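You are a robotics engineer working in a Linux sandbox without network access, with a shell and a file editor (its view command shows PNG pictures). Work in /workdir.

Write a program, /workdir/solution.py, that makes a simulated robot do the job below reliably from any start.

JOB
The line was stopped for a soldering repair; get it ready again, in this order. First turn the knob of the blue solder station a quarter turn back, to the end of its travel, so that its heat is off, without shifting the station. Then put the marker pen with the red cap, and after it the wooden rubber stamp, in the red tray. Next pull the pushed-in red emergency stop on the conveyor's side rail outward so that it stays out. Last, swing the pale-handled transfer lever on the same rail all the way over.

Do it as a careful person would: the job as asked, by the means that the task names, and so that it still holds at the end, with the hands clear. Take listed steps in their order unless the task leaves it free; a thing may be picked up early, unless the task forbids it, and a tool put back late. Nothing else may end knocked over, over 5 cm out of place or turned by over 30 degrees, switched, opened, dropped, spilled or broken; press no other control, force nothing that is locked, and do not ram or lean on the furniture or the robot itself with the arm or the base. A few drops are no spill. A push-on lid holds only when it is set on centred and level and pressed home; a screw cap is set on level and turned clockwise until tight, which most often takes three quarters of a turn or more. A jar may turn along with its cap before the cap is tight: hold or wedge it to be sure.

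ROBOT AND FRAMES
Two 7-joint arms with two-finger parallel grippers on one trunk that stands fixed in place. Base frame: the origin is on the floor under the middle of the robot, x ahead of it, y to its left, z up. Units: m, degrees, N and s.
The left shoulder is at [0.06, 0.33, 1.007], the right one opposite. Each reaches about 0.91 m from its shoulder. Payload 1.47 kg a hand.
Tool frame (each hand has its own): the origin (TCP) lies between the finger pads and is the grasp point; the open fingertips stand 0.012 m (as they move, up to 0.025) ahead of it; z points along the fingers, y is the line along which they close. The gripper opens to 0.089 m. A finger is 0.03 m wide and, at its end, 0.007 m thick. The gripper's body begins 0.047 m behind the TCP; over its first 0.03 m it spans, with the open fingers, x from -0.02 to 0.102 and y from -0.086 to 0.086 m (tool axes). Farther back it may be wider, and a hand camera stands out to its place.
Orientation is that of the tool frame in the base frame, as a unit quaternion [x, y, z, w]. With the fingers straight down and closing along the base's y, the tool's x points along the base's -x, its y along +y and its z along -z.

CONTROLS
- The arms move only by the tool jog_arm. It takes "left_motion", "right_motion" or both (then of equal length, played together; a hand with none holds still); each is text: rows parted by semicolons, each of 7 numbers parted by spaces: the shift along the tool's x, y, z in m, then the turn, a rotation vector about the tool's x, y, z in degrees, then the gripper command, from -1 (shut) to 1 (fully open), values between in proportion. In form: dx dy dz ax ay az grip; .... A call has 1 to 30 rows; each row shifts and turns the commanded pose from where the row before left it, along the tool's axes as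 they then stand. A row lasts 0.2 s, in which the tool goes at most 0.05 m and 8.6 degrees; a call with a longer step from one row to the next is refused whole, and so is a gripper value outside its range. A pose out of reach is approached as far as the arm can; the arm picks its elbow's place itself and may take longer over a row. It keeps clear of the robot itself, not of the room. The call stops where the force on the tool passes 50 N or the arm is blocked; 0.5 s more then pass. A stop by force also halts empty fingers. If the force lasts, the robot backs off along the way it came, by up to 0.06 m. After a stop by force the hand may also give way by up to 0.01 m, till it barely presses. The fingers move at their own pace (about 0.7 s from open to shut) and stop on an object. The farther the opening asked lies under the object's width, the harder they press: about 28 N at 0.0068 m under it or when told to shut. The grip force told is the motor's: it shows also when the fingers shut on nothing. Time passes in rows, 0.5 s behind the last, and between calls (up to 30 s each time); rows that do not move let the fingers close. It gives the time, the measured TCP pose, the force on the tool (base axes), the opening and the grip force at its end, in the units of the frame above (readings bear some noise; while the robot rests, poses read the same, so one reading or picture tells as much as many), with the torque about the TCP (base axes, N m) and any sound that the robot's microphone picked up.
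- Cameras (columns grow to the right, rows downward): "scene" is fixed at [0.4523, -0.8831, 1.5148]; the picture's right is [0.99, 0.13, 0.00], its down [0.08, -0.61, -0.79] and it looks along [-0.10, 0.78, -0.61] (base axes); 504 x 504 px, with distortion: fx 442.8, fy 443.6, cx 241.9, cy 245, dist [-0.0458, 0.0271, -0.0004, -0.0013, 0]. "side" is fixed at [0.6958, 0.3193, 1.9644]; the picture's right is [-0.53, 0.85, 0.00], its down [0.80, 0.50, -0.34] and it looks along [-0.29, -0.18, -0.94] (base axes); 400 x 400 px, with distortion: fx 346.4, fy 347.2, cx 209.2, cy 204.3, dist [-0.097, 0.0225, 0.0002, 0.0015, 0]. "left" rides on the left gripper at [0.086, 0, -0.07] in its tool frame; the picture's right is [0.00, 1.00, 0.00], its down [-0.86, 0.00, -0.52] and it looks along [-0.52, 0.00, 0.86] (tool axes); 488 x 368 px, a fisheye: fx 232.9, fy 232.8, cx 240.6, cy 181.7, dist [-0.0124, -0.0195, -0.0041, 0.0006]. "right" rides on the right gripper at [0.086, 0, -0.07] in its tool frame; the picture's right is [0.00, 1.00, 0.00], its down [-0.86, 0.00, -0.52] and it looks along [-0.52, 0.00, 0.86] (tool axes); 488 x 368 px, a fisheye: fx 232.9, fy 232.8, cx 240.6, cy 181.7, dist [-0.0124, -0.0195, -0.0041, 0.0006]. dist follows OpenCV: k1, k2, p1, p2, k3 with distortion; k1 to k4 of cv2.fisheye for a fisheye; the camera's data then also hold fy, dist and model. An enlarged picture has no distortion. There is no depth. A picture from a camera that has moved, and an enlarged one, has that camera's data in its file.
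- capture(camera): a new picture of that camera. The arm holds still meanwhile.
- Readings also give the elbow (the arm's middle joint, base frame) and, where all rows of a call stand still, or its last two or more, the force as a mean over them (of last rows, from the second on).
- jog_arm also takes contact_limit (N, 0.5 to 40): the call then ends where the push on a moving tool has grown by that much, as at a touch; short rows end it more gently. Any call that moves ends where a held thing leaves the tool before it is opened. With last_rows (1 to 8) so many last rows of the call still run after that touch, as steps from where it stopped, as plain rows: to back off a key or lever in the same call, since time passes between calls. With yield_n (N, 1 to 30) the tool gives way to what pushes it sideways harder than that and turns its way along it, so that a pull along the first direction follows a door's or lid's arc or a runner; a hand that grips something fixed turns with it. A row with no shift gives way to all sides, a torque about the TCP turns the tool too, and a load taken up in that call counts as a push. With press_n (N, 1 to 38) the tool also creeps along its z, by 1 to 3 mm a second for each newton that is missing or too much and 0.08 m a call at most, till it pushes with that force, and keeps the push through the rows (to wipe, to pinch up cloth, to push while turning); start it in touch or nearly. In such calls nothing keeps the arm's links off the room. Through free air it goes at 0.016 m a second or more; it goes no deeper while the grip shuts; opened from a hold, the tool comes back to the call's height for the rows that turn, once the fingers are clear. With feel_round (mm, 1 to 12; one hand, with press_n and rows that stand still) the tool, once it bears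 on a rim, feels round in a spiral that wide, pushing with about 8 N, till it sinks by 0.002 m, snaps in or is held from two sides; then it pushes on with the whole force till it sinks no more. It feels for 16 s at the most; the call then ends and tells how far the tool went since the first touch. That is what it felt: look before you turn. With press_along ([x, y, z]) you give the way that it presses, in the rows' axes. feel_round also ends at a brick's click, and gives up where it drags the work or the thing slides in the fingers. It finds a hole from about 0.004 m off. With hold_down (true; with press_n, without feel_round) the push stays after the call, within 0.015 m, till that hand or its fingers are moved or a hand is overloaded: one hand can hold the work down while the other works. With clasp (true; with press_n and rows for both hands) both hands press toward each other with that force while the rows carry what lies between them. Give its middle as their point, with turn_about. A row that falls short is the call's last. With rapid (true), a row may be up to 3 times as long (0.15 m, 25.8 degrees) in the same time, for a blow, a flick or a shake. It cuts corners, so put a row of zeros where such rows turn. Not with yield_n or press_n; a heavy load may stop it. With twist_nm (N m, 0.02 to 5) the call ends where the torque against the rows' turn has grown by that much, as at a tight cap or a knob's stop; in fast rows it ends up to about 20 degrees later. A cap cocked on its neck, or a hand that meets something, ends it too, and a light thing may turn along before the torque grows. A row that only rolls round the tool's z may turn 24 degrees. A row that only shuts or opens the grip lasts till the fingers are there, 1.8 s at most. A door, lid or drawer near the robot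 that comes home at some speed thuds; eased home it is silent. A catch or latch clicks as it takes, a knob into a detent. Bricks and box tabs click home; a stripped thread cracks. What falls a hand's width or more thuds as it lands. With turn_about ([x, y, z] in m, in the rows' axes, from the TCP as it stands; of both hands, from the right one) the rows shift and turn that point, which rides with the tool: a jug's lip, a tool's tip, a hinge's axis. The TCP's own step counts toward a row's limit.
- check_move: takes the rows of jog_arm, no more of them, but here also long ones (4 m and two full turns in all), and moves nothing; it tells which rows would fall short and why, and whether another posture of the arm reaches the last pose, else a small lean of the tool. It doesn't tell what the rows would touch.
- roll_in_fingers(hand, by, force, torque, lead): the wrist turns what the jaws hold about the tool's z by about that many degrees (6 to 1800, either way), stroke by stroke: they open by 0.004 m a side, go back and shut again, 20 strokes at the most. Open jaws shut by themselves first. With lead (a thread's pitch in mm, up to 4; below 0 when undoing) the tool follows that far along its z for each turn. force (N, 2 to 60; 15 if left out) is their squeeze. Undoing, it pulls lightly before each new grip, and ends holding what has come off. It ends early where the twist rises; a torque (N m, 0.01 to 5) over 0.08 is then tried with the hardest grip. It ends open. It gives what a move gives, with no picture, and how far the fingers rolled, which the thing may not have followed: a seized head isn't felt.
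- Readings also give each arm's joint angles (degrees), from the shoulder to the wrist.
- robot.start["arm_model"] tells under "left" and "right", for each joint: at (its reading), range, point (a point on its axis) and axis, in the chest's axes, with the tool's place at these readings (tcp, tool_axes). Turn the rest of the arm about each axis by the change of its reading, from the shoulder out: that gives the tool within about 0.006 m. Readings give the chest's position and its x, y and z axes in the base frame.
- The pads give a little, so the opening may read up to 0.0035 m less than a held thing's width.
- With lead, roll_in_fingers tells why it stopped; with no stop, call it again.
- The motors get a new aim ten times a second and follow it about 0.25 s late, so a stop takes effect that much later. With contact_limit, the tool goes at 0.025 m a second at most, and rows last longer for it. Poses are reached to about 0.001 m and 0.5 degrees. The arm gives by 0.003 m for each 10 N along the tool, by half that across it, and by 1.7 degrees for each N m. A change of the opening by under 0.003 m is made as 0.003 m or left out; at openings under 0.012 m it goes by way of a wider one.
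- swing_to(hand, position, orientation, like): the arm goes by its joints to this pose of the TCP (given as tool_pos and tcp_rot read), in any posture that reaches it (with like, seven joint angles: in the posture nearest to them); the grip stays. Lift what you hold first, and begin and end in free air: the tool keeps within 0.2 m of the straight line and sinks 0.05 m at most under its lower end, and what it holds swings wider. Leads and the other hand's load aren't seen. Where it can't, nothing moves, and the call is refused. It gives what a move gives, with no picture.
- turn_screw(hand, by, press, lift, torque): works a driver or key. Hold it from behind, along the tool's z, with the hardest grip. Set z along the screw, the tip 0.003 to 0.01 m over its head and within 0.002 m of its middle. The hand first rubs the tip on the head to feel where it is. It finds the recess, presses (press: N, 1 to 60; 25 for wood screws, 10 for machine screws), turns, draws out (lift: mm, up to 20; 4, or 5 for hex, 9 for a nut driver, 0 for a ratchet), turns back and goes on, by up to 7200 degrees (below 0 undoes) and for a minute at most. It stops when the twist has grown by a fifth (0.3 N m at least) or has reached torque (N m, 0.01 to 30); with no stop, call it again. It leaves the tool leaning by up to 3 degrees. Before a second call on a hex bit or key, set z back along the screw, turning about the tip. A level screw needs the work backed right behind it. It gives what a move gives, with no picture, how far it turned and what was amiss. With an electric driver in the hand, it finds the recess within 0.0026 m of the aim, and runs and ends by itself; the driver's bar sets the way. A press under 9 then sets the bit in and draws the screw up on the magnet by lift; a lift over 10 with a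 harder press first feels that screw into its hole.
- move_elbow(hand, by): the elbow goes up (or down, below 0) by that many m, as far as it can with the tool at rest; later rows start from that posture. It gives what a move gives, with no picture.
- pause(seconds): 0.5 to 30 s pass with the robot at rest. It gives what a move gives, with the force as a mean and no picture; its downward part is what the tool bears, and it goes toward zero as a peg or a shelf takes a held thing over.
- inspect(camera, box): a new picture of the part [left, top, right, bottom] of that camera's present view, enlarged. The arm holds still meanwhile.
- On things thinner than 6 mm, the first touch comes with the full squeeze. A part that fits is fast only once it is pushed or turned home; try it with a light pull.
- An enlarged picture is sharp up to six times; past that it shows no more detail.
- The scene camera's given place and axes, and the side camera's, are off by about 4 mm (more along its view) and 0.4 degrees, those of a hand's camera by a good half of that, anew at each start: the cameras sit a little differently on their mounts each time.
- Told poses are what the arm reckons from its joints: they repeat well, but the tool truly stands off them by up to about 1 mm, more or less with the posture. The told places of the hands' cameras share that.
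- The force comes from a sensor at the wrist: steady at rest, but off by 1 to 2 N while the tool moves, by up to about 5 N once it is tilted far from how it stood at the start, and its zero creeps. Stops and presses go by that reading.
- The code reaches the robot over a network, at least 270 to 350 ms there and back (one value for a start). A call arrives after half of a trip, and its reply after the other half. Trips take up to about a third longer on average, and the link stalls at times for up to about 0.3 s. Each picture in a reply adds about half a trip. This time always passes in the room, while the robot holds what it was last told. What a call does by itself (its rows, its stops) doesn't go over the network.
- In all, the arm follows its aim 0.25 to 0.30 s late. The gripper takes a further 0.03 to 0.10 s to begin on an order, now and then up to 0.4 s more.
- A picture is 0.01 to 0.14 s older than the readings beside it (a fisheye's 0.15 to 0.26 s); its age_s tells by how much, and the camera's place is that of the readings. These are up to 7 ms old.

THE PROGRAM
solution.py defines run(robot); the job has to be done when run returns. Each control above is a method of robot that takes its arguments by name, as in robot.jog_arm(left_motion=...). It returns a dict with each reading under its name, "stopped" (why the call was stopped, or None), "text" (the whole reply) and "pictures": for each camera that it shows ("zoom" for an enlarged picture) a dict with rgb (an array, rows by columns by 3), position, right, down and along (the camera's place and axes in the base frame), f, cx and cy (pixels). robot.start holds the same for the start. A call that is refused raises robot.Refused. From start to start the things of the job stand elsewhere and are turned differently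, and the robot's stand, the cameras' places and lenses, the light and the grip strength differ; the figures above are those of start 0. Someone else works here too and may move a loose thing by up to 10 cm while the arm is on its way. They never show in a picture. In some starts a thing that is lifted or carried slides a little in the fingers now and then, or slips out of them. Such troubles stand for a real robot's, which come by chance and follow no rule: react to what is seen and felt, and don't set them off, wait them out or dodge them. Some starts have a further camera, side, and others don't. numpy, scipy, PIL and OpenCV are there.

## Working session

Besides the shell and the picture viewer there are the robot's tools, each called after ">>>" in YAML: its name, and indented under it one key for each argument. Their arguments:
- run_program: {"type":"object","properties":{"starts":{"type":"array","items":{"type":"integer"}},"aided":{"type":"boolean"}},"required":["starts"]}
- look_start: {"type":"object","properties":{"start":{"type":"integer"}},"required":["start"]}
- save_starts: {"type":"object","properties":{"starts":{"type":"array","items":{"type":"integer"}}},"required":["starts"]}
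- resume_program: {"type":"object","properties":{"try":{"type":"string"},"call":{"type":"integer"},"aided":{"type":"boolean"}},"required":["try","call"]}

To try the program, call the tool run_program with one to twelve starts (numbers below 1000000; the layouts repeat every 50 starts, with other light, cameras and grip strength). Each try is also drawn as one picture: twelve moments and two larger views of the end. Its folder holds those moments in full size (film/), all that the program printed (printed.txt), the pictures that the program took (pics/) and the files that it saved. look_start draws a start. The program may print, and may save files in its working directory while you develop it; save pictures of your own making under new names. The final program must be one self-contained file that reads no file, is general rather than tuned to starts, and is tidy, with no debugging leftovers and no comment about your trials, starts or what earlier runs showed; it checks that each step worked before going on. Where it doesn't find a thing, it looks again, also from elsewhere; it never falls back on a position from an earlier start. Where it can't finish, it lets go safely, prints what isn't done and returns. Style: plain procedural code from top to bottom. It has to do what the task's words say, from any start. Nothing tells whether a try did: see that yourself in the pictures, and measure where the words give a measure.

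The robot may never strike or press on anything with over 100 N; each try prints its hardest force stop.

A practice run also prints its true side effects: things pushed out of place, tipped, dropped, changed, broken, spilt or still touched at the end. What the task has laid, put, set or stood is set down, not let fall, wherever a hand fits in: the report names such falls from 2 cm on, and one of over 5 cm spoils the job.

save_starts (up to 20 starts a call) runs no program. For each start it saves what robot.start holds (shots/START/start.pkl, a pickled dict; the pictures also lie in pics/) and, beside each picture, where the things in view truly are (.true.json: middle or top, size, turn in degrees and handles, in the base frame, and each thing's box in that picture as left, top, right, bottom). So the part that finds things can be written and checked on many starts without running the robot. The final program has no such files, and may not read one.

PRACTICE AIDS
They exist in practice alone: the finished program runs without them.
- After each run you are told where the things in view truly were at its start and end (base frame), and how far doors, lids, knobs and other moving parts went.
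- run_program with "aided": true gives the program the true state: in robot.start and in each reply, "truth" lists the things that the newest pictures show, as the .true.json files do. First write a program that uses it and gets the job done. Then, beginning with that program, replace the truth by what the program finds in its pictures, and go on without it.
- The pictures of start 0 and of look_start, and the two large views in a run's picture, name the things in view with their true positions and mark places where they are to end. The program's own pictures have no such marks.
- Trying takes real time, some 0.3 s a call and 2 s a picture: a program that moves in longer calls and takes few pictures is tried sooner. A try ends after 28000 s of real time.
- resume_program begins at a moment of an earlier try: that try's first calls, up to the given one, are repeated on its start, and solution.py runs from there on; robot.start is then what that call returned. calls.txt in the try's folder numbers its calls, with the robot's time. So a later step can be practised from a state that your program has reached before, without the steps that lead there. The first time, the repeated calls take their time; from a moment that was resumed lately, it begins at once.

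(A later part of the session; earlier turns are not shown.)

View /workdir/runs/006_start0/film.png

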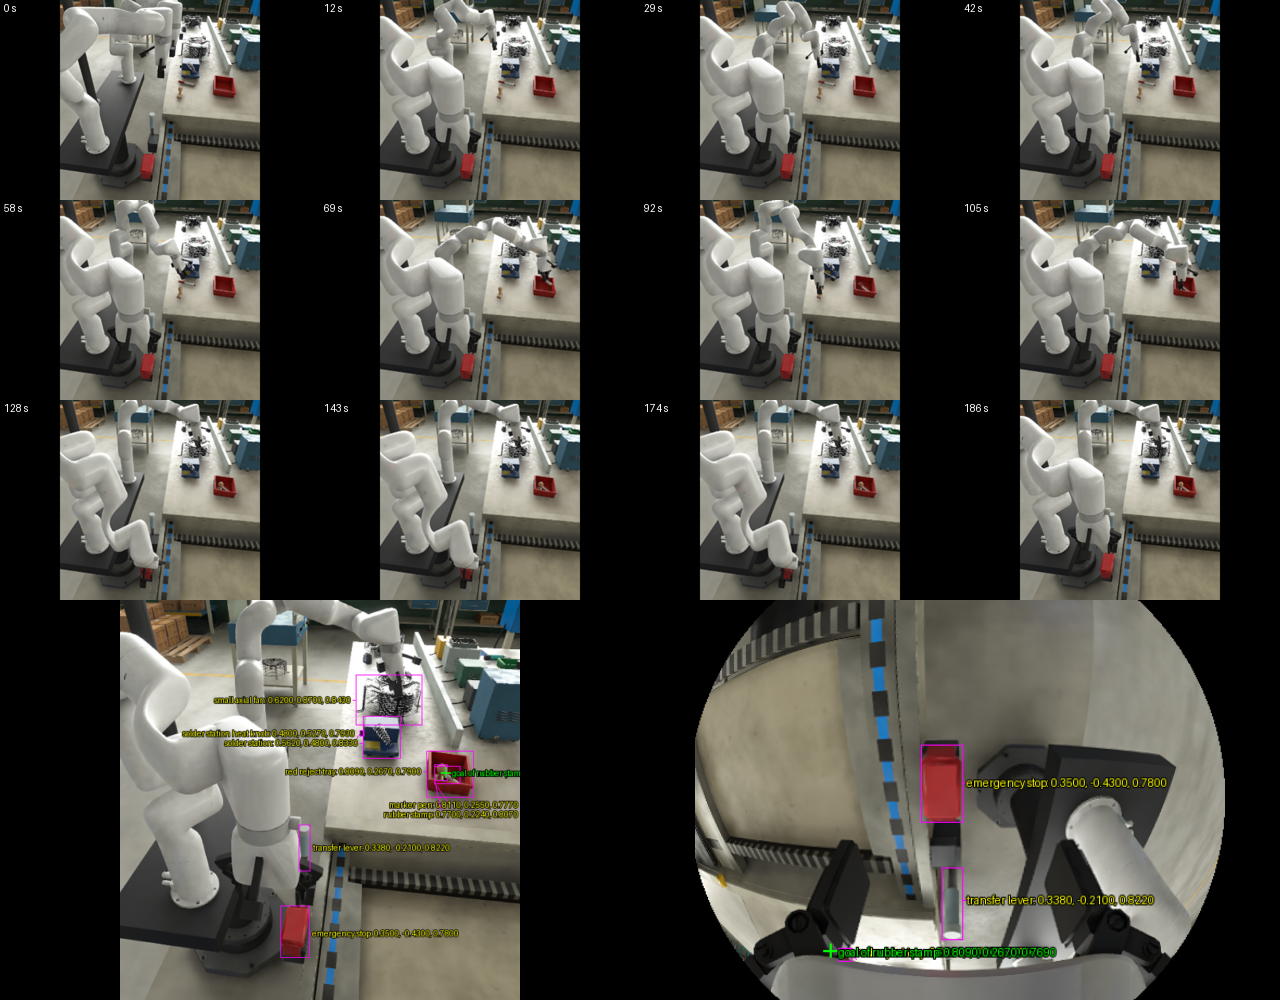

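```bash
cd /workdir && wc -l src/*.py && cat src/a_head.py src/b_see.py src/c_find.py
```

```text
  162 src/a_head.py
  128 src/b_see.py
  142 src/c_find.py
  146 src/d_plan.py
  153 src/e_move.py
  291 src/f_tasks.py
 1022 total
"""Gets the line ready: heat off, marker and stamp into the tray, stop pulled out, lever swung over.

Things are found in the hand cameras' pictures by fitting their outlines to colour. The left hand
works on the bench, the right hand on the conveyor's rail. Lengths are in m, angles in degrees;
a pose is a pair (position, rotation matrix).
"""
from itertools import product
from types import SimpleNamespace

import cv2
import numpy as np
from scipy.spatial.transform import Rotation

X, Y, Z = LEVEL = np.eye(3)
OPEN = 0.089
BENCH_GUESS = 0.765
LIKE_ENOUGH = 0.55
SHOULDERS = {"left": np.array([0.06, 0.33, 1.007]), "right": np.array([0.06, -0.33, 1.007])}
WORK_AHEAD = {"left": 0.5, "right": 0.25}
# Where each hand looks from: the arm's bearing and reach, the camera's heading and the tool's pitch.
VANTAGES = {"left": [(-12, 0.6, -12, 20), (-38, 0.55, -38, 15), (15, 0.55, 15, 15), (-15, 0.42, -15, 0)],
            "right": [(-35, 0.33, -90, 0), (0, 0.36, 0, 0), (-20, 0.36, -90, 20)]}
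# With the elbow inward the left wrist has room to roll both ways at the knob.
KNOB_POSTURE = [60, 50, -88, 145, 80, 58, 95]


# ---------------------------------------------------------------- geometry

def turn(axis, degrees):
    """Rotation matrix about a unit axis."""
    x, y, z = axis
    cross = np.array([[0.0, -z, y], [z, 0.0, -x], [-y, x, 0.0]])
    angle = np.radians(degrees)
    return LEVEL + np.sin(angle) * cross + (1 - np.cos(angle)) * cross @ cross


def turn_between(first, second):
    """Rotation vector (degrees, base axes) from one orientation to another."""
    return Rotation.from_matrix(second @ first.T).as_rotvec(degrees=True)


def facing(heading, pitch=0):
    """Tool orientation with the camera toward heading and the fingers down, tipped that way by pitch."""
    return turn(Z, heading) @ turn(Y, -pitch) @ turn(X, 180)


def wrap(degrees):
    return (degrees + 180) % 360 - 180


def bearing(vector):
    return np.degrees(np.arctan2(vector[1], vector[0]))


def length(vector):
    return float(np.sqrt(vector @ vector))


def outward(pose, points):
    """Points of a pose's own frame in the base frame."""
    return pose[0] + points @ pose[1].T


def inward(pose, points):
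    """Base-frame points in a pose's own frame."""
    return (points - pose[0]) @ pose[1]


def chain(frame, pose):
    """A pose that is given in a frame's own axes, in the base frame."""
    return outward(frame, pose[0]), frame[1] @ pose[1]


def relative(frame, pose):
    """A base-frame pose in a frame's own axes."""
    return inward(frame, pose[0]), frame[1].T @ pose[1]


def backed(pose, distance):
    """A tool pose drawn back along the fingers."""
    return pose[0] - distance * pose[1][:, 2], pose[1]


def raised(pose, height):
    return pose[0] + height * Z, pose[1]


def block(xs, ys, zs):
    return np.array(list(product(xs, ys, zs)), float)


def lathe(axis, profile):
    """Rings round the x or z axis; the profile lists (place along the axis, radius)."""
    angles = np.linspace(0, 2 * np.pi, 20, endpoint=False)
    ring = np.outer(np.cos(angles), Y) + np.outer(np.sin(angles), np.cross(axis, Y))
    return np.vstack([along * axis + radius * ring for along, radius in profile])


# ---------------------------------------------------------------- the things, as convex coloured parts

# Origin on the bench under the knob's foot, x pointing into the front panel.
STATION = [("blue", block((0.002, 0.14), (-0.148, -0.0685), (0, 0.03))),
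           ("yellow", block((0.009, 0.0675), (-0.142, -0.0825), (0.03, 0.034))),
           ("blue", block((0.0015, 0.1425), (-0.056, 0.056), (0.002, 0.084)))]
IRON_HOLDER = block((0.035, 0.125), (-0.153, -0.09), (0, 0.135))
# Origin at the knob's foot.
KNOB_HEIGHT, KNOB_LENGTH, KNOB_WIDTH, KNOB_OFF = 0.028, 0.018, 0.0255, 2.5
KNOB = lathe(X, [(-0.0166, 0.0112), (-0.0158, 0.012), (-0.0015, 0.0126)])
# Origin in the middle of the underside, x along the long side.
TRAY_INSIDE, TRAY_FLOOR, TRAY_RIM = np.array([0.096, 0.066]), 0.004, 0.05
TRAY = [("red", np.vstack([block((-0.1005, 0.1005), (-0.0708, 0.0708), (0, TRAY_RIM)),
                           block((-0.1045, 0.1045), (-0.0755, 0.0755), (0.041, 0.045))]))]
TRAY_WALLS = [wall * [side, side, 1] for side in (-1, 1)
              for wall in (block((TRAY_INSIDE[0], 0.105), (-0.076, 0.076), (0, TRAY_RIM)),
                           block((-0.105, 0.105), (TRAY_INSIDE[1], 0.076), (0, TRAY_RIM)))]
# Origin in the middle, x toward the cap.
MARKER = [("red", lathe(X, [(-0.0675, 0.008), (-0.06, 0.008)])),
          ("red", lathe(X, [(0.021, 0.009), (0.064, 0.009), (0.0675, 0.006)])),
          ("white", lathe(X, [(along, 0.0082) for along in (-0.06, -0.04, -0.02, 0, 0.019)]))]
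# Origin in the middle of the rubber, x along the block, z up the handle.
STAMP = [("wood", block(np.linspace(-0.031, 0.031, 7), (-0.0153, 0, 0.0153), (0.002, 0.019))),
         ("wood", lathe(Z, [(0.02, 0.0076), (0.04, 0.0076)])),
         ("wood", lathe(Z, [(0.039, 0.0076), (0.052, 0.0155), (0.066, 0.0155), (0.076, 0.008)]))]
# Origin in the middle of the cap's top, x along the rail.
STOP_TRAVEL, STOP_WIDTH = 0.012, 0.054
STOP = [("red", np.vstack([block((-0.044, 0.044), (-0.022, 0.022), (0,)),
                           block((-0.043, 0.043), (-0.0275, 0.0275), (-0.005, -0.0185))])),
        ("red", block((-0.0525, -0.047), (-0.0205, 0.0205), (-0.006, -0.0475))),
        ("red", block((0.047, 0.0525), (-0.0205, 0.0205), (-0.006, -0.0475)))]
# Origin on the pivot, z up the lever.
LEVER_THROW, LEVER_GRIP, LEVER_WIDTH = 50, 0.168, 0.029
LEVER = [("pale blue", lathe(Z, [(0.088, 0.0125), (0.168, 0.0125)])),
         ("pale blue", lathe(Z, [(0.168, 0.0145), (0.186, 0.0145)]))]


def kind(parts, size, rests, telltales, solids=None, yaws=range(0, 360, 15)):
    """What is known of a thing: its parts, the half-width of a view that holds it, its ways of resting
    (orientation, origin's height over the bench), its tell-tale patches (colour, middle, area range),
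    the boxes that the hand must keep clear of, and the turns about the vertical to try."""
    outlines = [points for _, points in parts]
    return SimpleNamespace(parts=parts, size=size, rests=rests, telltales=telltales, yaws=yaws,
                           points=np.vstack(outlines),
                           lows=np.array([points.min(axis=0) for points in solids or outlines]),
                           highs=np.array([points.max(axis=0) for points in solids or outlines]))


KINDS = {
    "solder station": kind(STATION, 0.26, [(LEVEL, 0)], [("yellow", (0.038, -0.112, 0.033), 0.0008, 0.007)],
                           solids=[STATION[0][1], STATION[2][1], IRON_HOLDER, KNOB + KNOB_HEIGHT * Z]),
    "tray": kind(TRAY, 0.2, [(LEVEL, 0)], [("red", (0, 0, 0.035), 0.006, 0.09)], solids=TRAY_WALLS,
                 yaws=range(0, 180, 15)),
    "marker": kind(MARKER, 0.13, [(LEVEL, 0.009)],
                   [("red", (0.044, 0, 0), 0.0003, 0.0025), ("white", (-0.02, 0, 0), 0.0005, 0.003)]),
    "stamp": kind(STAMP, 0.1, [(LEVEL, 0), (turn(X, 90), 0.0155), (turn(Y, 104), 0.03)],
                  [("wood", (0, 0, 0.033), 0.0007, 0.009)]),
    "emergency stop": kind(STOP, 0.11, [(LEVEL, 0.02)], [("red", (0, 0, -0.01), 0.002, 0.016)],
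                           yaws=range(0, 180, 15)),
    "lever": kind(LEVER, 0.13, [(LEVEL, -0.065)], [("pale blue", (0, 0, 0.14), 0.0004, 0.012)], yaws=[0]),
}
ON_BENCH = ("solder station", "tray", "marker", "stamp")
# For the things to be carried: their width at the grip, their long axis and the points to take them by.
HANDLES = {"marker": (0.017, X, [0 * X, 0.02 * X, -0.02 * X]), "stamp": (0.031, Z, [0.059 * Z])}

# ---------------------------------------------------------------- seeing

def project(picture, points):
    """Pixels of base-frame points in a hand camera's picture, fisheye or enlarged."""
    axes = np.array([picture["right"], picture["down"], picture["along"]])
    x, y, z = np.moveaxis((points - picture["position"]) @ axes.T, -1, 0)
    if picture.get("model") == "fisheye":
        radius = np.hypot(x, y) + 1e-9
        angle = np.arctan2(radius, z)
        scale = angle * np.polyval([*picture["dist"][::-1], 1], angle ** 2) / radius
    else:
        scale = 1 / np.maximum(z, 1e-6)
    return (picture["f"] * x * scale + picture["cx"],
            picture.get("fy", picture["f"]) * y * scale + picture["cy"])


def ramp(value, edge, width):
    """From -1 well below the edge to 1 well above it."""
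    return np.clip((value - edge) / width, -1, 1)


def colour_evidence(rgb):
    """For each colour, how far each pixel speaks for it (1) or against it (-1)."""
    logs = np.log(rgb + 0.02)
    warm, golden = logs[..., 0] - logs[..., 1], logs[..., 1] - logs[..., 2]
    tint, bright = warm + golden, rgb.max(axis=2)
    rules = {
        "red": [ramp(warm, 0.45, 0.15), ramp(-golden, -0.35, 0.1)],
        "blue": [ramp(-tint, 0.1, 0.1), ramp(-golden, 0.05, 0.05)],
        "yellow": [ramp(golden, 0.5, 0.15), ramp(-warm, -0.35, 0.1)],
        "wood": [ramp(tint, 0.28, 0.06), ramp(golden, 0.13, 0.04), ramp(-golden, -0.5, 0.1),
                 ramp(-warm, -0.55, 0.1)],
        "white": [ramp(-golden, -0.06, 0.035), ramp(tint, -0.15, 0.05), ramp(-warm, -0.4, 0.15),
                  ramp(bright, 0.55, 0.15)],
        "pale blue": [ramp(-warm * bright, 0.035, 0.02), ramp(tint, -0.35, 0.08), ramp(bright, 0.5, 0.1)],
    }
    return {name: np.min(terms, axis=0) for name, terms in rules.items()}


def plan_view(picture, centre, reach, size=200):
    """The picture laid onto the level plane through centre, as colour evidence; rows run along x."""
    step = 2 * reach / size
    offsets = (np.arange(size) - (size - 1) / 2) * step
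    columns, rows = project(picture, centre + offsets[:, None, None] * X + offsets[None, :, None] * Y)
    columns, rows = columns.astype(np.float32), rows.astype(np.float32)
    evidence = colour_evidence(cv2.remap(picture["balanced"], columns, rows, cv2.INTER_LINEAR))
    known = cv2.remap(picture["free"], columns, rows, cv2.INTER_NEAREST)
    return SimpleNamespace(eye=picture["position"], centre=centre, step=step, size=size, known=known,
                           evidence={name: value * known for name, value in evidence.items()})


def paint(view, parts, pose):
    """Picture of a thing at a pose in a plan view: each pixel holds the number of its part, or 0."""
    labels = np.zeros((view.size, view.size), np.uint8)
    for number, (_, points) in enumerate(parts, 1):
        rays = outward(pose, points) - view.eye
        scale = (view.centre[2] - view.eye[2]) / np.minimum(rays[:, 2:], -0.005)
        spots = (view.eye + rays * scale - view.centre)[:, 1::-1] / view.step + (view.size - 1) / 2
        hull = cv2.convexHull(np.round(np.clip(spots, -2000, 2000) * 16).astype(np.int32))
        cv2.fillConvexPoly(labels, hull, number, shift=4)
    return labels


def gain(views, parts, pose):
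    """Area of the right colour less area of the wrong colour under a thing's outline."""
    total = 0.0
    for view in views:
        labels = paint(view, parts, pose)
        for number, (colour, _) in enumerate(parts, 1):
            total += float(view.evidence[colour][labels == number].sum()) * view.step ** 2
    return total


def likeness(views, parts, pose):
    """How well a thing explains its poorest view: each colour fills its parts and ends at them."""
    marks = []
    for view in views:
        labels = paint(view, parts, pose)
        inside = (labels > 0).astype(np.uint8)
        near, far = (cv2.dilate(inside, np.ones((width, width), np.uint8)) for width in (7, 19))
        border = (far > near) & (view.known > 0)
        if view.known[inside > 0].sum() <= 0.5 * inside.sum() or not border.any():
            return -1.0
        for colour in {colour for colour, _ in parts}:
            numbers = [number for number, part in enumerate(parts, 1) if part[0] == colour]
            area = np.isin(labels, numbers) & (view.known > 0)
            if area.sum() > 20:
                marks.append(float(np.mean(view.evidence[colour][area] > 0)))
        marks.append(1 - float(np.mean(view.evidence[parts[-1][0]][border] > 0)))
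    return min(marks)


def climb(score, start, steps, rounds=5):
    """Pattern search for the values with the highest score; a step of 0 keeps that value."""
    best, steps = np.array(start, float), np.array(steps, float)
    top = score(best)
    for _ in range(rounds):
        for _ in range(25):
            before = best
            for move in np.diag(steps)[steps > 0]:
                for trial in (best + move, best - move):
                    value = score(trial)
                    if value > top:
                        best, top = trial, value
                        break
            if best is before:
                break
            onward = 2 * best - before
            value = score(onward)
            if value > top:
                best, top = onward, value
        steps /= 2
    return best


def moved(pose, change):
    """A pose shifted by change[:3] and turned about the vertical by change[3]."""
    return pose[0] + change[:3], turn(Z, change[3]) @ pose[1]


def refine(views, parts, pose, steps, rounds=5):
    """The pose nearby that fits the views best; steps are for x, y, z and the turn."""
    reluctance = np.array([1e-3, 1e-3, 1e-3, 1e-6])
    change = climb(lambda trial: gain(views, parts, moved(pose, trial)) - reluctance @ np.abs(trial),
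                   np.zeros(4), steps, rounds)
    return moved(pose, change)


def patches(view, colour, smallest, largest):
    """Middles of the patches of a colour whose area is within bounds, the largest first."""
    mask = cv2.morphologyEx((view.evidence[colour] > 0).astype(np.uint8), cv2.MORPH_OPEN, np.ones((2, 2)))
    _, _, stats, middles = cv2.connectedComponentsWithStats(mask)
    areas = stats[:, cv2.CC_STAT_AREA] * view.step ** 2
    offsets = (middles[:, ::-1] - view.size / 2) * view.step
    return [view.centre + [*offsets[index], 0] for index in np.argsort(-areas)
            if index > 0 and smallest < areas[index] < largest][:5]


def spot(picture, name, surface, expected, reach):
    """Pose of the named thing within reach of the expected one, or None if the picture doesn't show it."""
    thing = KINDS[name]

    def merit(pose):
        return gain(views, thing.parts, pose) * (1 + 0.025 * np.trace(pose[1].T @ expected[1]))

    best, best_mark = None, LIKE_ENOUGH
    for colour, middle, smallest, largest in thing.telltales:
        height = surface + thing.rests[0][1] + middle[2]
        wide = plan_view(picture, np.array([*expected[0][:2], height]), reach, int(reach / 0.0015))
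        for point in patches(wide, colour, smallest, largest):
            views = [plan_view(picture, point, thing.size)]
            fits = []
            for rest, lift in thing.rests:
                rotations = [turn(Z, yaw) @ rest for yaw in thing.yaws]
                guesses = [(np.array([*(point - rotation @ middle)[:2], surface + lift]), rotation)
                           for rotation in rotations]
                fits += [refine(views, thing.parts, guess, (0.008, 0.008, 0, 8))
                         for guess in sorted(guesses, key=merit)[-3:]]
            pose = max(fits, key=merit)
            mark = likeness(views, thing.parts, pose)
            if mark > best_mark:
                best, best_mark = pose, mark
            if best_mark > 0.9:
                return best
    return best


def views_of(pictures, name, pose):
    thing = KINDS[name]
    return [plan_view(picture, outward(pose, np.array(thing.telltales[0][1])), thing.size) for picture in pictures]


def confirm(pictures, name, pose, steps=(0.003, 0.003, 0, 2)):
    """The thing's pose refined from where it is believed to be, or None if it isn't seen there."""
    views, parts = views_of(pictures, name, pose), KINDS[name].parts
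    fit = refine(views, parts, pose, steps)
    stayed = length(fit[0] - pose[0]) < 0.02 and length(turn_between(pose[1], fit[1])) < 20
    return fit if stayed and likeness(views, parts, fit) > LIKE_ENOUGH else None


def finger_contrast(picture, brightness, tool, offset):
    """How sharply the open fingertips' edges show where a camera this far off its place would see them."""
    shares = np.linspace(0.1, 0.9, 10)[:, None]
    total = 0.0
    for side in (-1, 1):
        corners = np.array([[0.015, 0.0524, -0.0044], [0.015, 0.0524, 0.0116], [0.015, 0.0448, 0.0116],
                            [-0.015, 0.0448, 0.0116], [-0.015, 0.0448, -0.0164]]) * [1, side, 1]
        edges = np.array([first + shares * (second - first) for first, second in zip(corners, corners[1:])])
        pixels = np.stack(project(picture, outward(tool, edges - offset)), axis=-1)
        along = np.gradient(pixels, axis=1)
        across = 1.2 * side * along[..., ::-1] * [-1, 1] / np.linalg.norm(along, axis=2, keepdims=True)
        outer, inner = (cv2.remap(brightness, (pixels + sign * across).astype(np.float32), None,
                                  cv2.INTER_LINEAR) for sign in (1, -1))
        total += float(np.mean(outer - inner))
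    return total


def calibrate(picture, tool):
    """A hand camera's true offset on its mount, from the open fingertips, and its white, from the gripper."""
    rgb = picture["rgb"].astype(np.float32)
    brightness = cv2.GaussianBlur(rgb.max(axis=2), (0, 0), 0.8)
    grid = np.linspace(-0.006, 0.006, 9)
    first = max(block(grid, grid, grid), key=lambda offset: finger_contrast(picture, brightness, tool, offset))
    offset = climb(lambda offset: finger_contrast(picture, brightness, tool, offset), first, [0.001] * 3)
    middle = rgb.shape[1] // 2
    white = np.median(rgb[-18:-2, middle - 50:middle + 50], axis=(0, 1))
    return SimpleNamespace(offset=offset, white=white / white.max(), middle=(picture["cx"], picture["cy"]))


def prepare(picture, tool, camera):
    """Corrects the camera's place, balances the colours and masks out the gripper."""
    rgb = cv2.GaussianBlur(picture["rgb"].astype(np.float32), (0, 0), 0.6) / camera.white
    bright = rgb.max(axis=2)
    rgb /= np.percentile(bright[bright > 8], 70)
    free = np.ones(bright.shape, np.float32)
    if picture.get("model") == "fisheye":
        below = (np.arange(len(rgb))[:, None] - picture["cy"]) / picture["f"]
        grey = rgb.min(axis=2) > 0.6 * rgb.max(axis=2)
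        gripper = (below > 0.57) | ((below > 0) & grey & (rgb.max(axis=2) < 0.42)) | (bright < 8)
        free -= cv2.dilate(gripper.astype(np.uint8), np.ones((3, 3), np.uint8))
    return {**picture, "position": picture["position"] + tool[1] @ camera.offset,
            "balanced": rgb.astype(np.float32), "free": free}



def knob_contrast(picture, blue, foot, gap):
    """How much darker the inside of the knob's outline is than the outside, gap pixels to either side."""
    hull = cv2.convexHull(np.stack(project(picture, outward(foot, KNOB)), axis=-1).astype(np.float32))[:, 0]
    edges = np.roll(hull, -1, axis=0) - hull
    sizes = np.linalg.norm(edges, axis=1) + 1e-6
    across = gap * edges[:, ::-1] * [1, -1] / sizes[:, None]
    outer, inner = (cv2.remap(blue, (hull + edges / 2 + sign * across)[None].astype(np.float32), None,
                              cv2.INTER_LINEAR)[0] for sign in (1, -1))
    return float(np.average(np.clip(outer - inner, -0.5, 0.5), weights=sizes))


def fit_knob(pictures, foot):
    """Pose of the knob's foot from enlarged pictures, or None if they don't show it near that guess."""
    blues = [np.log(picture["balanced"][..., 2] + 0.02) for picture in pictures]

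    def score(place, gap):
        return np.mean([knob_contrast(picture, blue, (place, foot[1]), gap)
                        for picture, blue in zip(pictures, blues)])

    grid = np.linspace(-0.006, 0.006, 7)
    place = max(foot[0] + block(grid, grid, grid), key=lambda trial: score(trial, 9))
    for gap in (6, 2.5):
        place = climb(lambda trial: score(trial, gap), place, [gap * 0.0002] * 3)
    return (place, foot[1]) if score(place, 2.5) > 0.25 else None


def pointer_angle(picture, foot):
    """Clockwise angle of the knob's white line from straight up, or None if it doesn't show."""
    offsets = np.linspace(-0.012, 0.012, 121)
    face = block([-KNOB_LENGTH], offsets, offsets).reshape(121, 121, 3)
    pixels = np.stack(project(picture, outward(foot, face)), axis=-1).astype(np.float32)
    bright = cv2.remap(picture["balanced"].min(axis=2), pixels, None, cv2.INTER_LINEAR)
    inside = np.hypot(face[..., 1], face[..., 2]) < 0.012
    dark, light = np.percentile(bright[inside], (50, 99.3))
    count, labels = cv2.connectedComponents((inside & (bright > (dark + light) / 2)).astype(np.uint8))
    for line in sorted((face[labels == number, 1:] for number in range(1, count)), key=len, reverse=True):
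        if len(line) < 100 or light < 1.8 * dark:
            break
        middle = line.mean(axis=0)
        spreads, directions = np.linalg.eigh(np.cov(line.T))
        along = directions[:, 1] * np.sign(directions[:, 1] @ middle)
        if along @ middle > max(0.004, 0.9 * length(middle)) and spreads[1] > 4 * spreads[0]:
            return float(np.degrees(np.arctan2(-along[0], along[1])))
    return None
```

```bash
cd /workdir && cat src/d_plan.py src/e_move.py
```

```text
# ---------------------------------------------------------------- planning the left hand's work

def wrist_of(tool):
    """Where the left arm's wrist joint is for a tool pose: behind the hand, set off toward the shoulder."""
    behind, along = backed(tool, 0.246)[0], tool[1][:, 2]
    across = SHOULDERS["left"] - behind
    across -= along * (across @ along)
    return behind + 0.076 * across / length(across)


def wound(hand, tool):
    """Bearing of the arm, and how far the hand is turned from having its camera on the far side."""
    arm = bearing(backed(tool, 0.246)[0] - SHOULDERS[hand])
    return arm, wrap(bearing(tool[1][:, 0]) - arm)


def strain(tool):
    """Cost of a tool pose: it grows as the left arm nears its full stretch, its fold or its wrist's stop."""
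    span, twist = length(wrist_of(tool) - SHOULDERS["left"]), abs(wound("left", tool)[1])
    if not 0.16 < span < 0.642 or twist > 150:
        return np.inf
    return max(0, span - 0.615) / 0.008 + max(0, 0.22 - span) / 0.03 + (twist / 130) ** 4


def finger_points(opening):
    """Outline of the fingers and their knuckles in the tool frame."""
    half = opening / 2
    tip = np.sqrt(0.055 ** 2 - (half - 0.009) ** 2) - 0.03
    corners = np.array([(half, tip), (half + 0.007, tip), (half + 0.013, tip - 0.02), (half + 0.014, tip - 0.04),
                        (half + 0.018, tip - 0.048), (0.054 + 0.72 * half, -0.045), (0.056, -0.085)])
    outline = np.vstack([np.linspace(first, second, 2 + int(length(second - first) / 0.008))
                         for first, second in zip(corners, corners[1:])])
    return np.array([(x, side * y, z) for x in (-0.015, 0, 0.015) for side in (-1, 1) for y, z in outline])


HAND_BODY = np.vstack([block((-0.02, 0.02), np.linspace(-0.05, 0.05, 9), (-0.043, -0.07)),
                       block((-0.038, 0, 0.038), (-0.05, 0, 0.05), (-0.1, -0.13, -0.16, -0.19)),
                       block((-0.056,), (-0.02, 0, 0.02), (-0.078, -0.1, -0.12)),
                       block((0.04, 0.06, 0.08, 0.092, 0.104), (-0.02, 0, 0.02), (-0.06,)),
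                       block((0.116,), (-0.02, 0, 0.02), (-0.07, -0.085, -0.1))])


def arm_points(tool, fingers):
    """Points on the hand and on the underside of the forearm."""
    forearm = np.linspace(wrist_of(tool), SHOULDERS["left"], 12)[:6] - 0.06 * Z
    return np.vstack([outward(tool, fingers), outward(tool, HAND_BODY), forearm])


def distances(points, name, pose):
    """How far each point is from a thing."""
    local = inward(pose, points)[:, None]
    gaps = np.maximum(np.maximum(KINDS[name].lows - local, local - KINDS[name].highs), 0)
    return np.sqrt((gaps * gaps).sum(axis=2).min(axis=1))


def clearance(rig, points, apart_from=None):
    """Least distance of the points from the things on the bench."""
    return min(distances(points, name, rig.things[name]).min() for name in ON_BENCH if name != apart_from)


def crowding(gap, wanted):
    """Cost of leaving a smaller gap than wanted."""
    return np.inf if gap < 0.003 else 4 * max(0, 1 - gap / wanted) ** 2


def hand_crowding(rig, name, tool, fingers):
    """Cost of how near other things come to the hand on its way to or from a pose."""
    points = np.vstack([arm_points(backed(tool, distance), fingers) for distance in (0, 0.025, 0.05)])
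    return crowding(clearance(rig, points, name), 0.014)


def in_tray(rig, points):
    return bool(np.all(np.abs(inward(rig.things["tray"], points)[..., :2]) < TRAY_INSIDE + 0.005))


def surface_under(rig, point):
    return rig.bench + (TRAY_FLOOR if "tray" in rig.things and in_tray(rig, point) else 0)


def grips(rig, name):
    """Ways of taking a thing where it lies: (cost, tool pose in the thing's own frame)."""
    pose, (width, axis, points) = rig.things[name], HANDLES[name]
    axis = pose[1] @ axis
    headings = bearing(pose[1][:, 0]) + np.arange(0, 360, 30) if axis[2] > 0.9 else bearing(axis) + np.array([0, 180])
    closed, spread = finger_points(width), finger_points(width + 0.024)
    present = wound("left", rig.aim["left"])[1]
    options = []
    for point, heading, pitch in product(points, headings, (0, 10, -10, 20, -20, 28, -28, 36)):
        rotation, middle = facing(heading, pitch), outward(pose, point)
        sunk = surface_under(rig, middle) + 0.0015 - middle[2] - (closed @ rotation[2]).min()
        tool = backed((middle, rotation), max(0.005, sunk / -rotation[2, 2]))
        cost = (max(strain(tool), strain(backed(tool, 0.13))) + abs(pitch) / 30 + abs(point[0]) / 0.015
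                + abs(wound("left", tool)[1] - present) / 150)
        if cost < np.inf:
            options.append((cost + hand_crowding(rig, name, tool, spread), relative(pose, tool)))
    return [option for option in options if option[0] < np.inf]


def berths(rig, name):
    """Places for a thing in the tray, resting as it did on the bench: (cost, the thing's pose)."""
    tray, pose, points = rig.things["tray"], rig.things[name], KINDS[name].points
    square = bearing(tray[1][:, 0]) - bearing(pose[1][:, 0])
    floor = outward(tray, block(np.linspace(-0.06, 0.06, 13), np.linspace(-0.036, 0.036, 9), [0.01]))
    to_walls = distances(floor, "tray", tray)
    options = []
    for yaw in (0, 20, 40, 140, 160, 180, 200, 220, 320, 340) if name == "marker" else range(0, 360, 30):
        rotation = turn(Z, square + yaw) @ pose[1]
        turned = points @ rotation.T
        anchor = np.array([*(turned.min(axis=0) + turned.max(axis=0))[:2] / 2, turned[:, 2].min()])
        for place in block((-0.05, -0.03, -0.015, 0, 0.015, 0.03, 0.05), np.linspace(-0.036, 0.036, 7), [TRAY_FLOOR]):
            origin = outward(tray, place) - anchor
            if not in_tray(rig, origin + turned):
                continue
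            cost = crowding(clearance(rig, origin + turned, name), 0.028) + (place[1] / 0.045) ** 4
            if name == "marker":
                room = np.minimum(to_walls, distances(floor, name, (origin, rotation))).max()
                options += [(cost + crowding(room - 0.018, 0.034) + (roll / 22) ** 2,
                             (origin, rotation @ turn(X, roll))) for roll in (0, 10, -10, 20, -20, 30, -30)]
            else:
                options.append((cost, (origin, rotation)))
    return [option for option in options if option[0] < np.inf]


def plan(rig, name, ways):
    """The best of the ways to hold a thing, with the tool pose that sets it in the tray; None if there is none."""
    fingers = finger_points(HANDLES[name][0] + 0.013)
    floor = rig.bench + TRAY_FLOOR + 0.0005
    places = sorted(berths(rig, name), key=lambda option: option[0])
    best, least = None, np.inf
    for grip_cost, grip in sorted(ways, key=lambda option: option[0]):
        taken = wound("left", chain(rig.things[name], grip))[1]
        for place_cost, berth in places:
            cost = grip_cost + place_cost
            if cost >= least:
                break
            tool = chain(berth, grip)
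            drop = max(0, floor - tool[0][2] - (fingers @ tool[1][2]).min())
            tool = raised(tool, drop)
            cost += strain(raised(tool, 0.09)) + drop / 0.008 + abs(wound("left", tool)[1] - taken) / 250
            if cost < least:
                cost += hand_crowding(rig, name, tool, fingers)
            if cost < least:
                best, least = (grip, tool), cost
    return best


# ---------------------------------------------------------------- moving

def require(condition, trouble):
    if not condition:
        raise RuntimeError(trouble)


def pose_of(rig, hand):
    rotation = Rotation.from_quat(rig.readings[hand + "_tcp_rot"]).as_matrix()
    return np.array(rig.readings[hand + "_tool_pos"]), rotation


def force_on(rig, hand):
    return np.array(rig.readings[hand + "_ft_force"])


def holds(rig, hand, width):
    return abs(rig.readings[hand + "_gripper_width"] - width) < 0.005


def settle(rig, hand, reply, goal):
    """Takes in a move's readings and tells whether the hand got to its goal."""
    rig.readings.update(reply)
    actual = pose_of(rig, hand)
    arrived = (not reply["stopped"] and length(turn_between(goal[1], actual[1])) < 3
               and length(goal[0] - actual[0]) < 0.0025 + 0.0004 * length(force_on(rig, hand)))
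    rig.aim[hand] = goal if arrived else actual
    return arrived


def eased(steps):
    """Shares of a move, row by row, easing in and out and at no time faster than that many even steps."""
    times = np.linspace(0, 1, int(1.5 * steps) + 2)[1:]
    return times * times * (3 - 2 * times)


def glide(start, goal, step=0.04, spin=0.0):
    """Poses from start to goal, with spin degrees of the turn made about the vertical."""
    tilt = turn_between(turn(Z, spin) @ start[1], goal[1])
    return [(start[0] + share * (goal[0] - start[0]),
             Rotation.from_rotvec(share * tilt, degrees=True).as_matrix() @ turn(Z, share * spin) @ start[1])
            for share in eased(max(length(goal[0] - start[0]) / step, (abs(spin) + length(tilt)) / 8))]


def follow(rig, hand, poses, **limits):
    """Moves a hand through the poses; tells whether it got to the last one."""
    grip = 2 * rig.opening[hand] / OPEN - 1
    for index in range(0, len(poses), 30):
        stretch, rows = poses[index:index + 30], []
        for first, second in zip([rig.aim[hand], *stretch], stretch):
            shift, rotation = relative(first, second)
            rows.append(" ".join(f"{value:.6f}" for value in (*shift, *turn_between(LEVEL, rotation), grip)))
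        reply = rig.robot.jog_arm(**{hand + "_motion": ";".join(rows)}, **limits)
        if not settle(rig, hand, reply, stretch[-1]):
            return False
    return True


def go(rig, hand, goal, step=0.04, **limits):
    return follow(rig, hand, glide(rig.aim[hand], goal, step), **limits)


def reach(rig, hand, goal):
    """A move through free air that has to arrive."""
    require(go(rig, hand, goal) or go(rig, hand, goal, contact_limit=8), f"the {hand} arm can't get where it should")


def set_fingers(rig, hand, opening):
    rig.opening[hand] = opening
    follow(rig, hand, [rig.aim[hand]] * 2)


def withdraw(rig, hand, height):
    """Draws a hand back along its fingers till it is that high over the bench."""
    position, rotation = rig.aim[hand]
    if position[2] < rig.bench + height - 0.005:
        reach(rig, hand, backed(rig.aim[hand], (position[2] - rig.bench - height) / rotation[2, 2]))


def swing(rig, hand, goal, posture=None):
    """Takes a hand to a pose high over the work, by default with the elbow up."""
    withdraw(rig, hand, 0.2)
    arm, twist = wound(hand, goal)
    posture = posture or [-arm if hand == "left" else arm, -10, 0, 120, 0, 85, -twist]
    reply = rig.robot.swing_to(hand=hand, position=goal[0].tolist(), like=[float(angle) for angle in posture],
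                               orientation=Rotation.from_matrix(goal[1]).as_quat().tolist())
    if not settle(rig, hand, reply, goal):
        reach(rig, hand, goal)


def travel(rig, goal):
    """Takes the left hand and its load up, across and down, high enough to clear what is on the bench."""
    start, fingers, load = rig.aim["left"], finger_points(rig.opening["left"]), None
    if rig.load:
        load = rig.load.name
        fingers = np.vstack([fingers, inward(rig.load.grip, KINDS[load].points)])
    spin = sum(wound("left", goal)) - sum(wound("left", start))
    tallest = max(outward(rig.things[name], KINDS[name].points)[:, 2].max()
                  for name in ("tray", *HANDLES) if name != load)
    for height in tallest + np.arange(0.02, 0.14, 0.015):
        first, last = (raised(pose, max(0, height - outward(pose, fingers)[:, 2].min())) for pose in (start, goal))
        across = glide(first, last, 0.035, spin)
        if all(clearance(rig, arm_points(pose, fingers), load) > 0.018 for pose in across):
            break
    return follow(rig, "left", glide(start, first, 0.03) + across + glide(last, goal, 0.03))


# ---------------------------------------------------------------- looking

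def look(rig, hand, enlarged=False):
    """A new picture from a hand's camera, or an enlarged one of the middle of its view."""
    camera = rig.cameras[hand]
    if enlarged:
        box = [int(place) + side for side in (-70, 70) for place in camera.middle]
        picture = rig.robot.inspect(camera=hand, box=box)["pictures"]["zoom"]
    else:
        picture = rig.robot.capture(camera=hand)["pictures"][hand]
    return prepare(picture, pose_of(rig, hand), camera)


def survey(rig, hand, picture):
    """Notes where the picture shows the things of that hand's work; gives the names of those seen."""
    seen = []
    for name in KINDS:
        if (name in ON_BENCH) != (hand == "left") or (rig.load and name == rig.load.name):
            continue
        expected = rig.things.get(name, (SHOULDERS[hand] + WORK_AHEAD[hand] * X, LEVEL))
        surface = surface_under(rig, expected[0]) if name in HANDLES else rig.bench
        pose = spot(picture, name, surface, expected, 0.55 if hand == "left" else 0.35)
        if pose is not None:
            rig.things[name] = pose
            seen.append(name)
    return seen


def vantage(rig, hand, number):
    """One of a hand's high poses from which to look over its part of the room."""
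    arm, distance, heading, pitch = VANTAGES[hand][number]
    position = SHOULDERS[hand] + distance * turn(Z, arm) @ X
    return np.array([*position[:2], rig.bench + 0.26]), facing(heading, pitch)


def find(rig, hand, name):
    """Looks for a thing from where the hand is and then from elsewhere; gives the picture that shows it."""
    for number in range(len(VANTAGES[hand]) + 1):
        if number:
            swing(rig, hand, vantage(rig, hand, number - 1))
        picture = look(rig, hand)
        if name in survey(rig, hand, picture):
            return picture
    raise RuntimeError(f"the {name} is nowhere to be seen")
```

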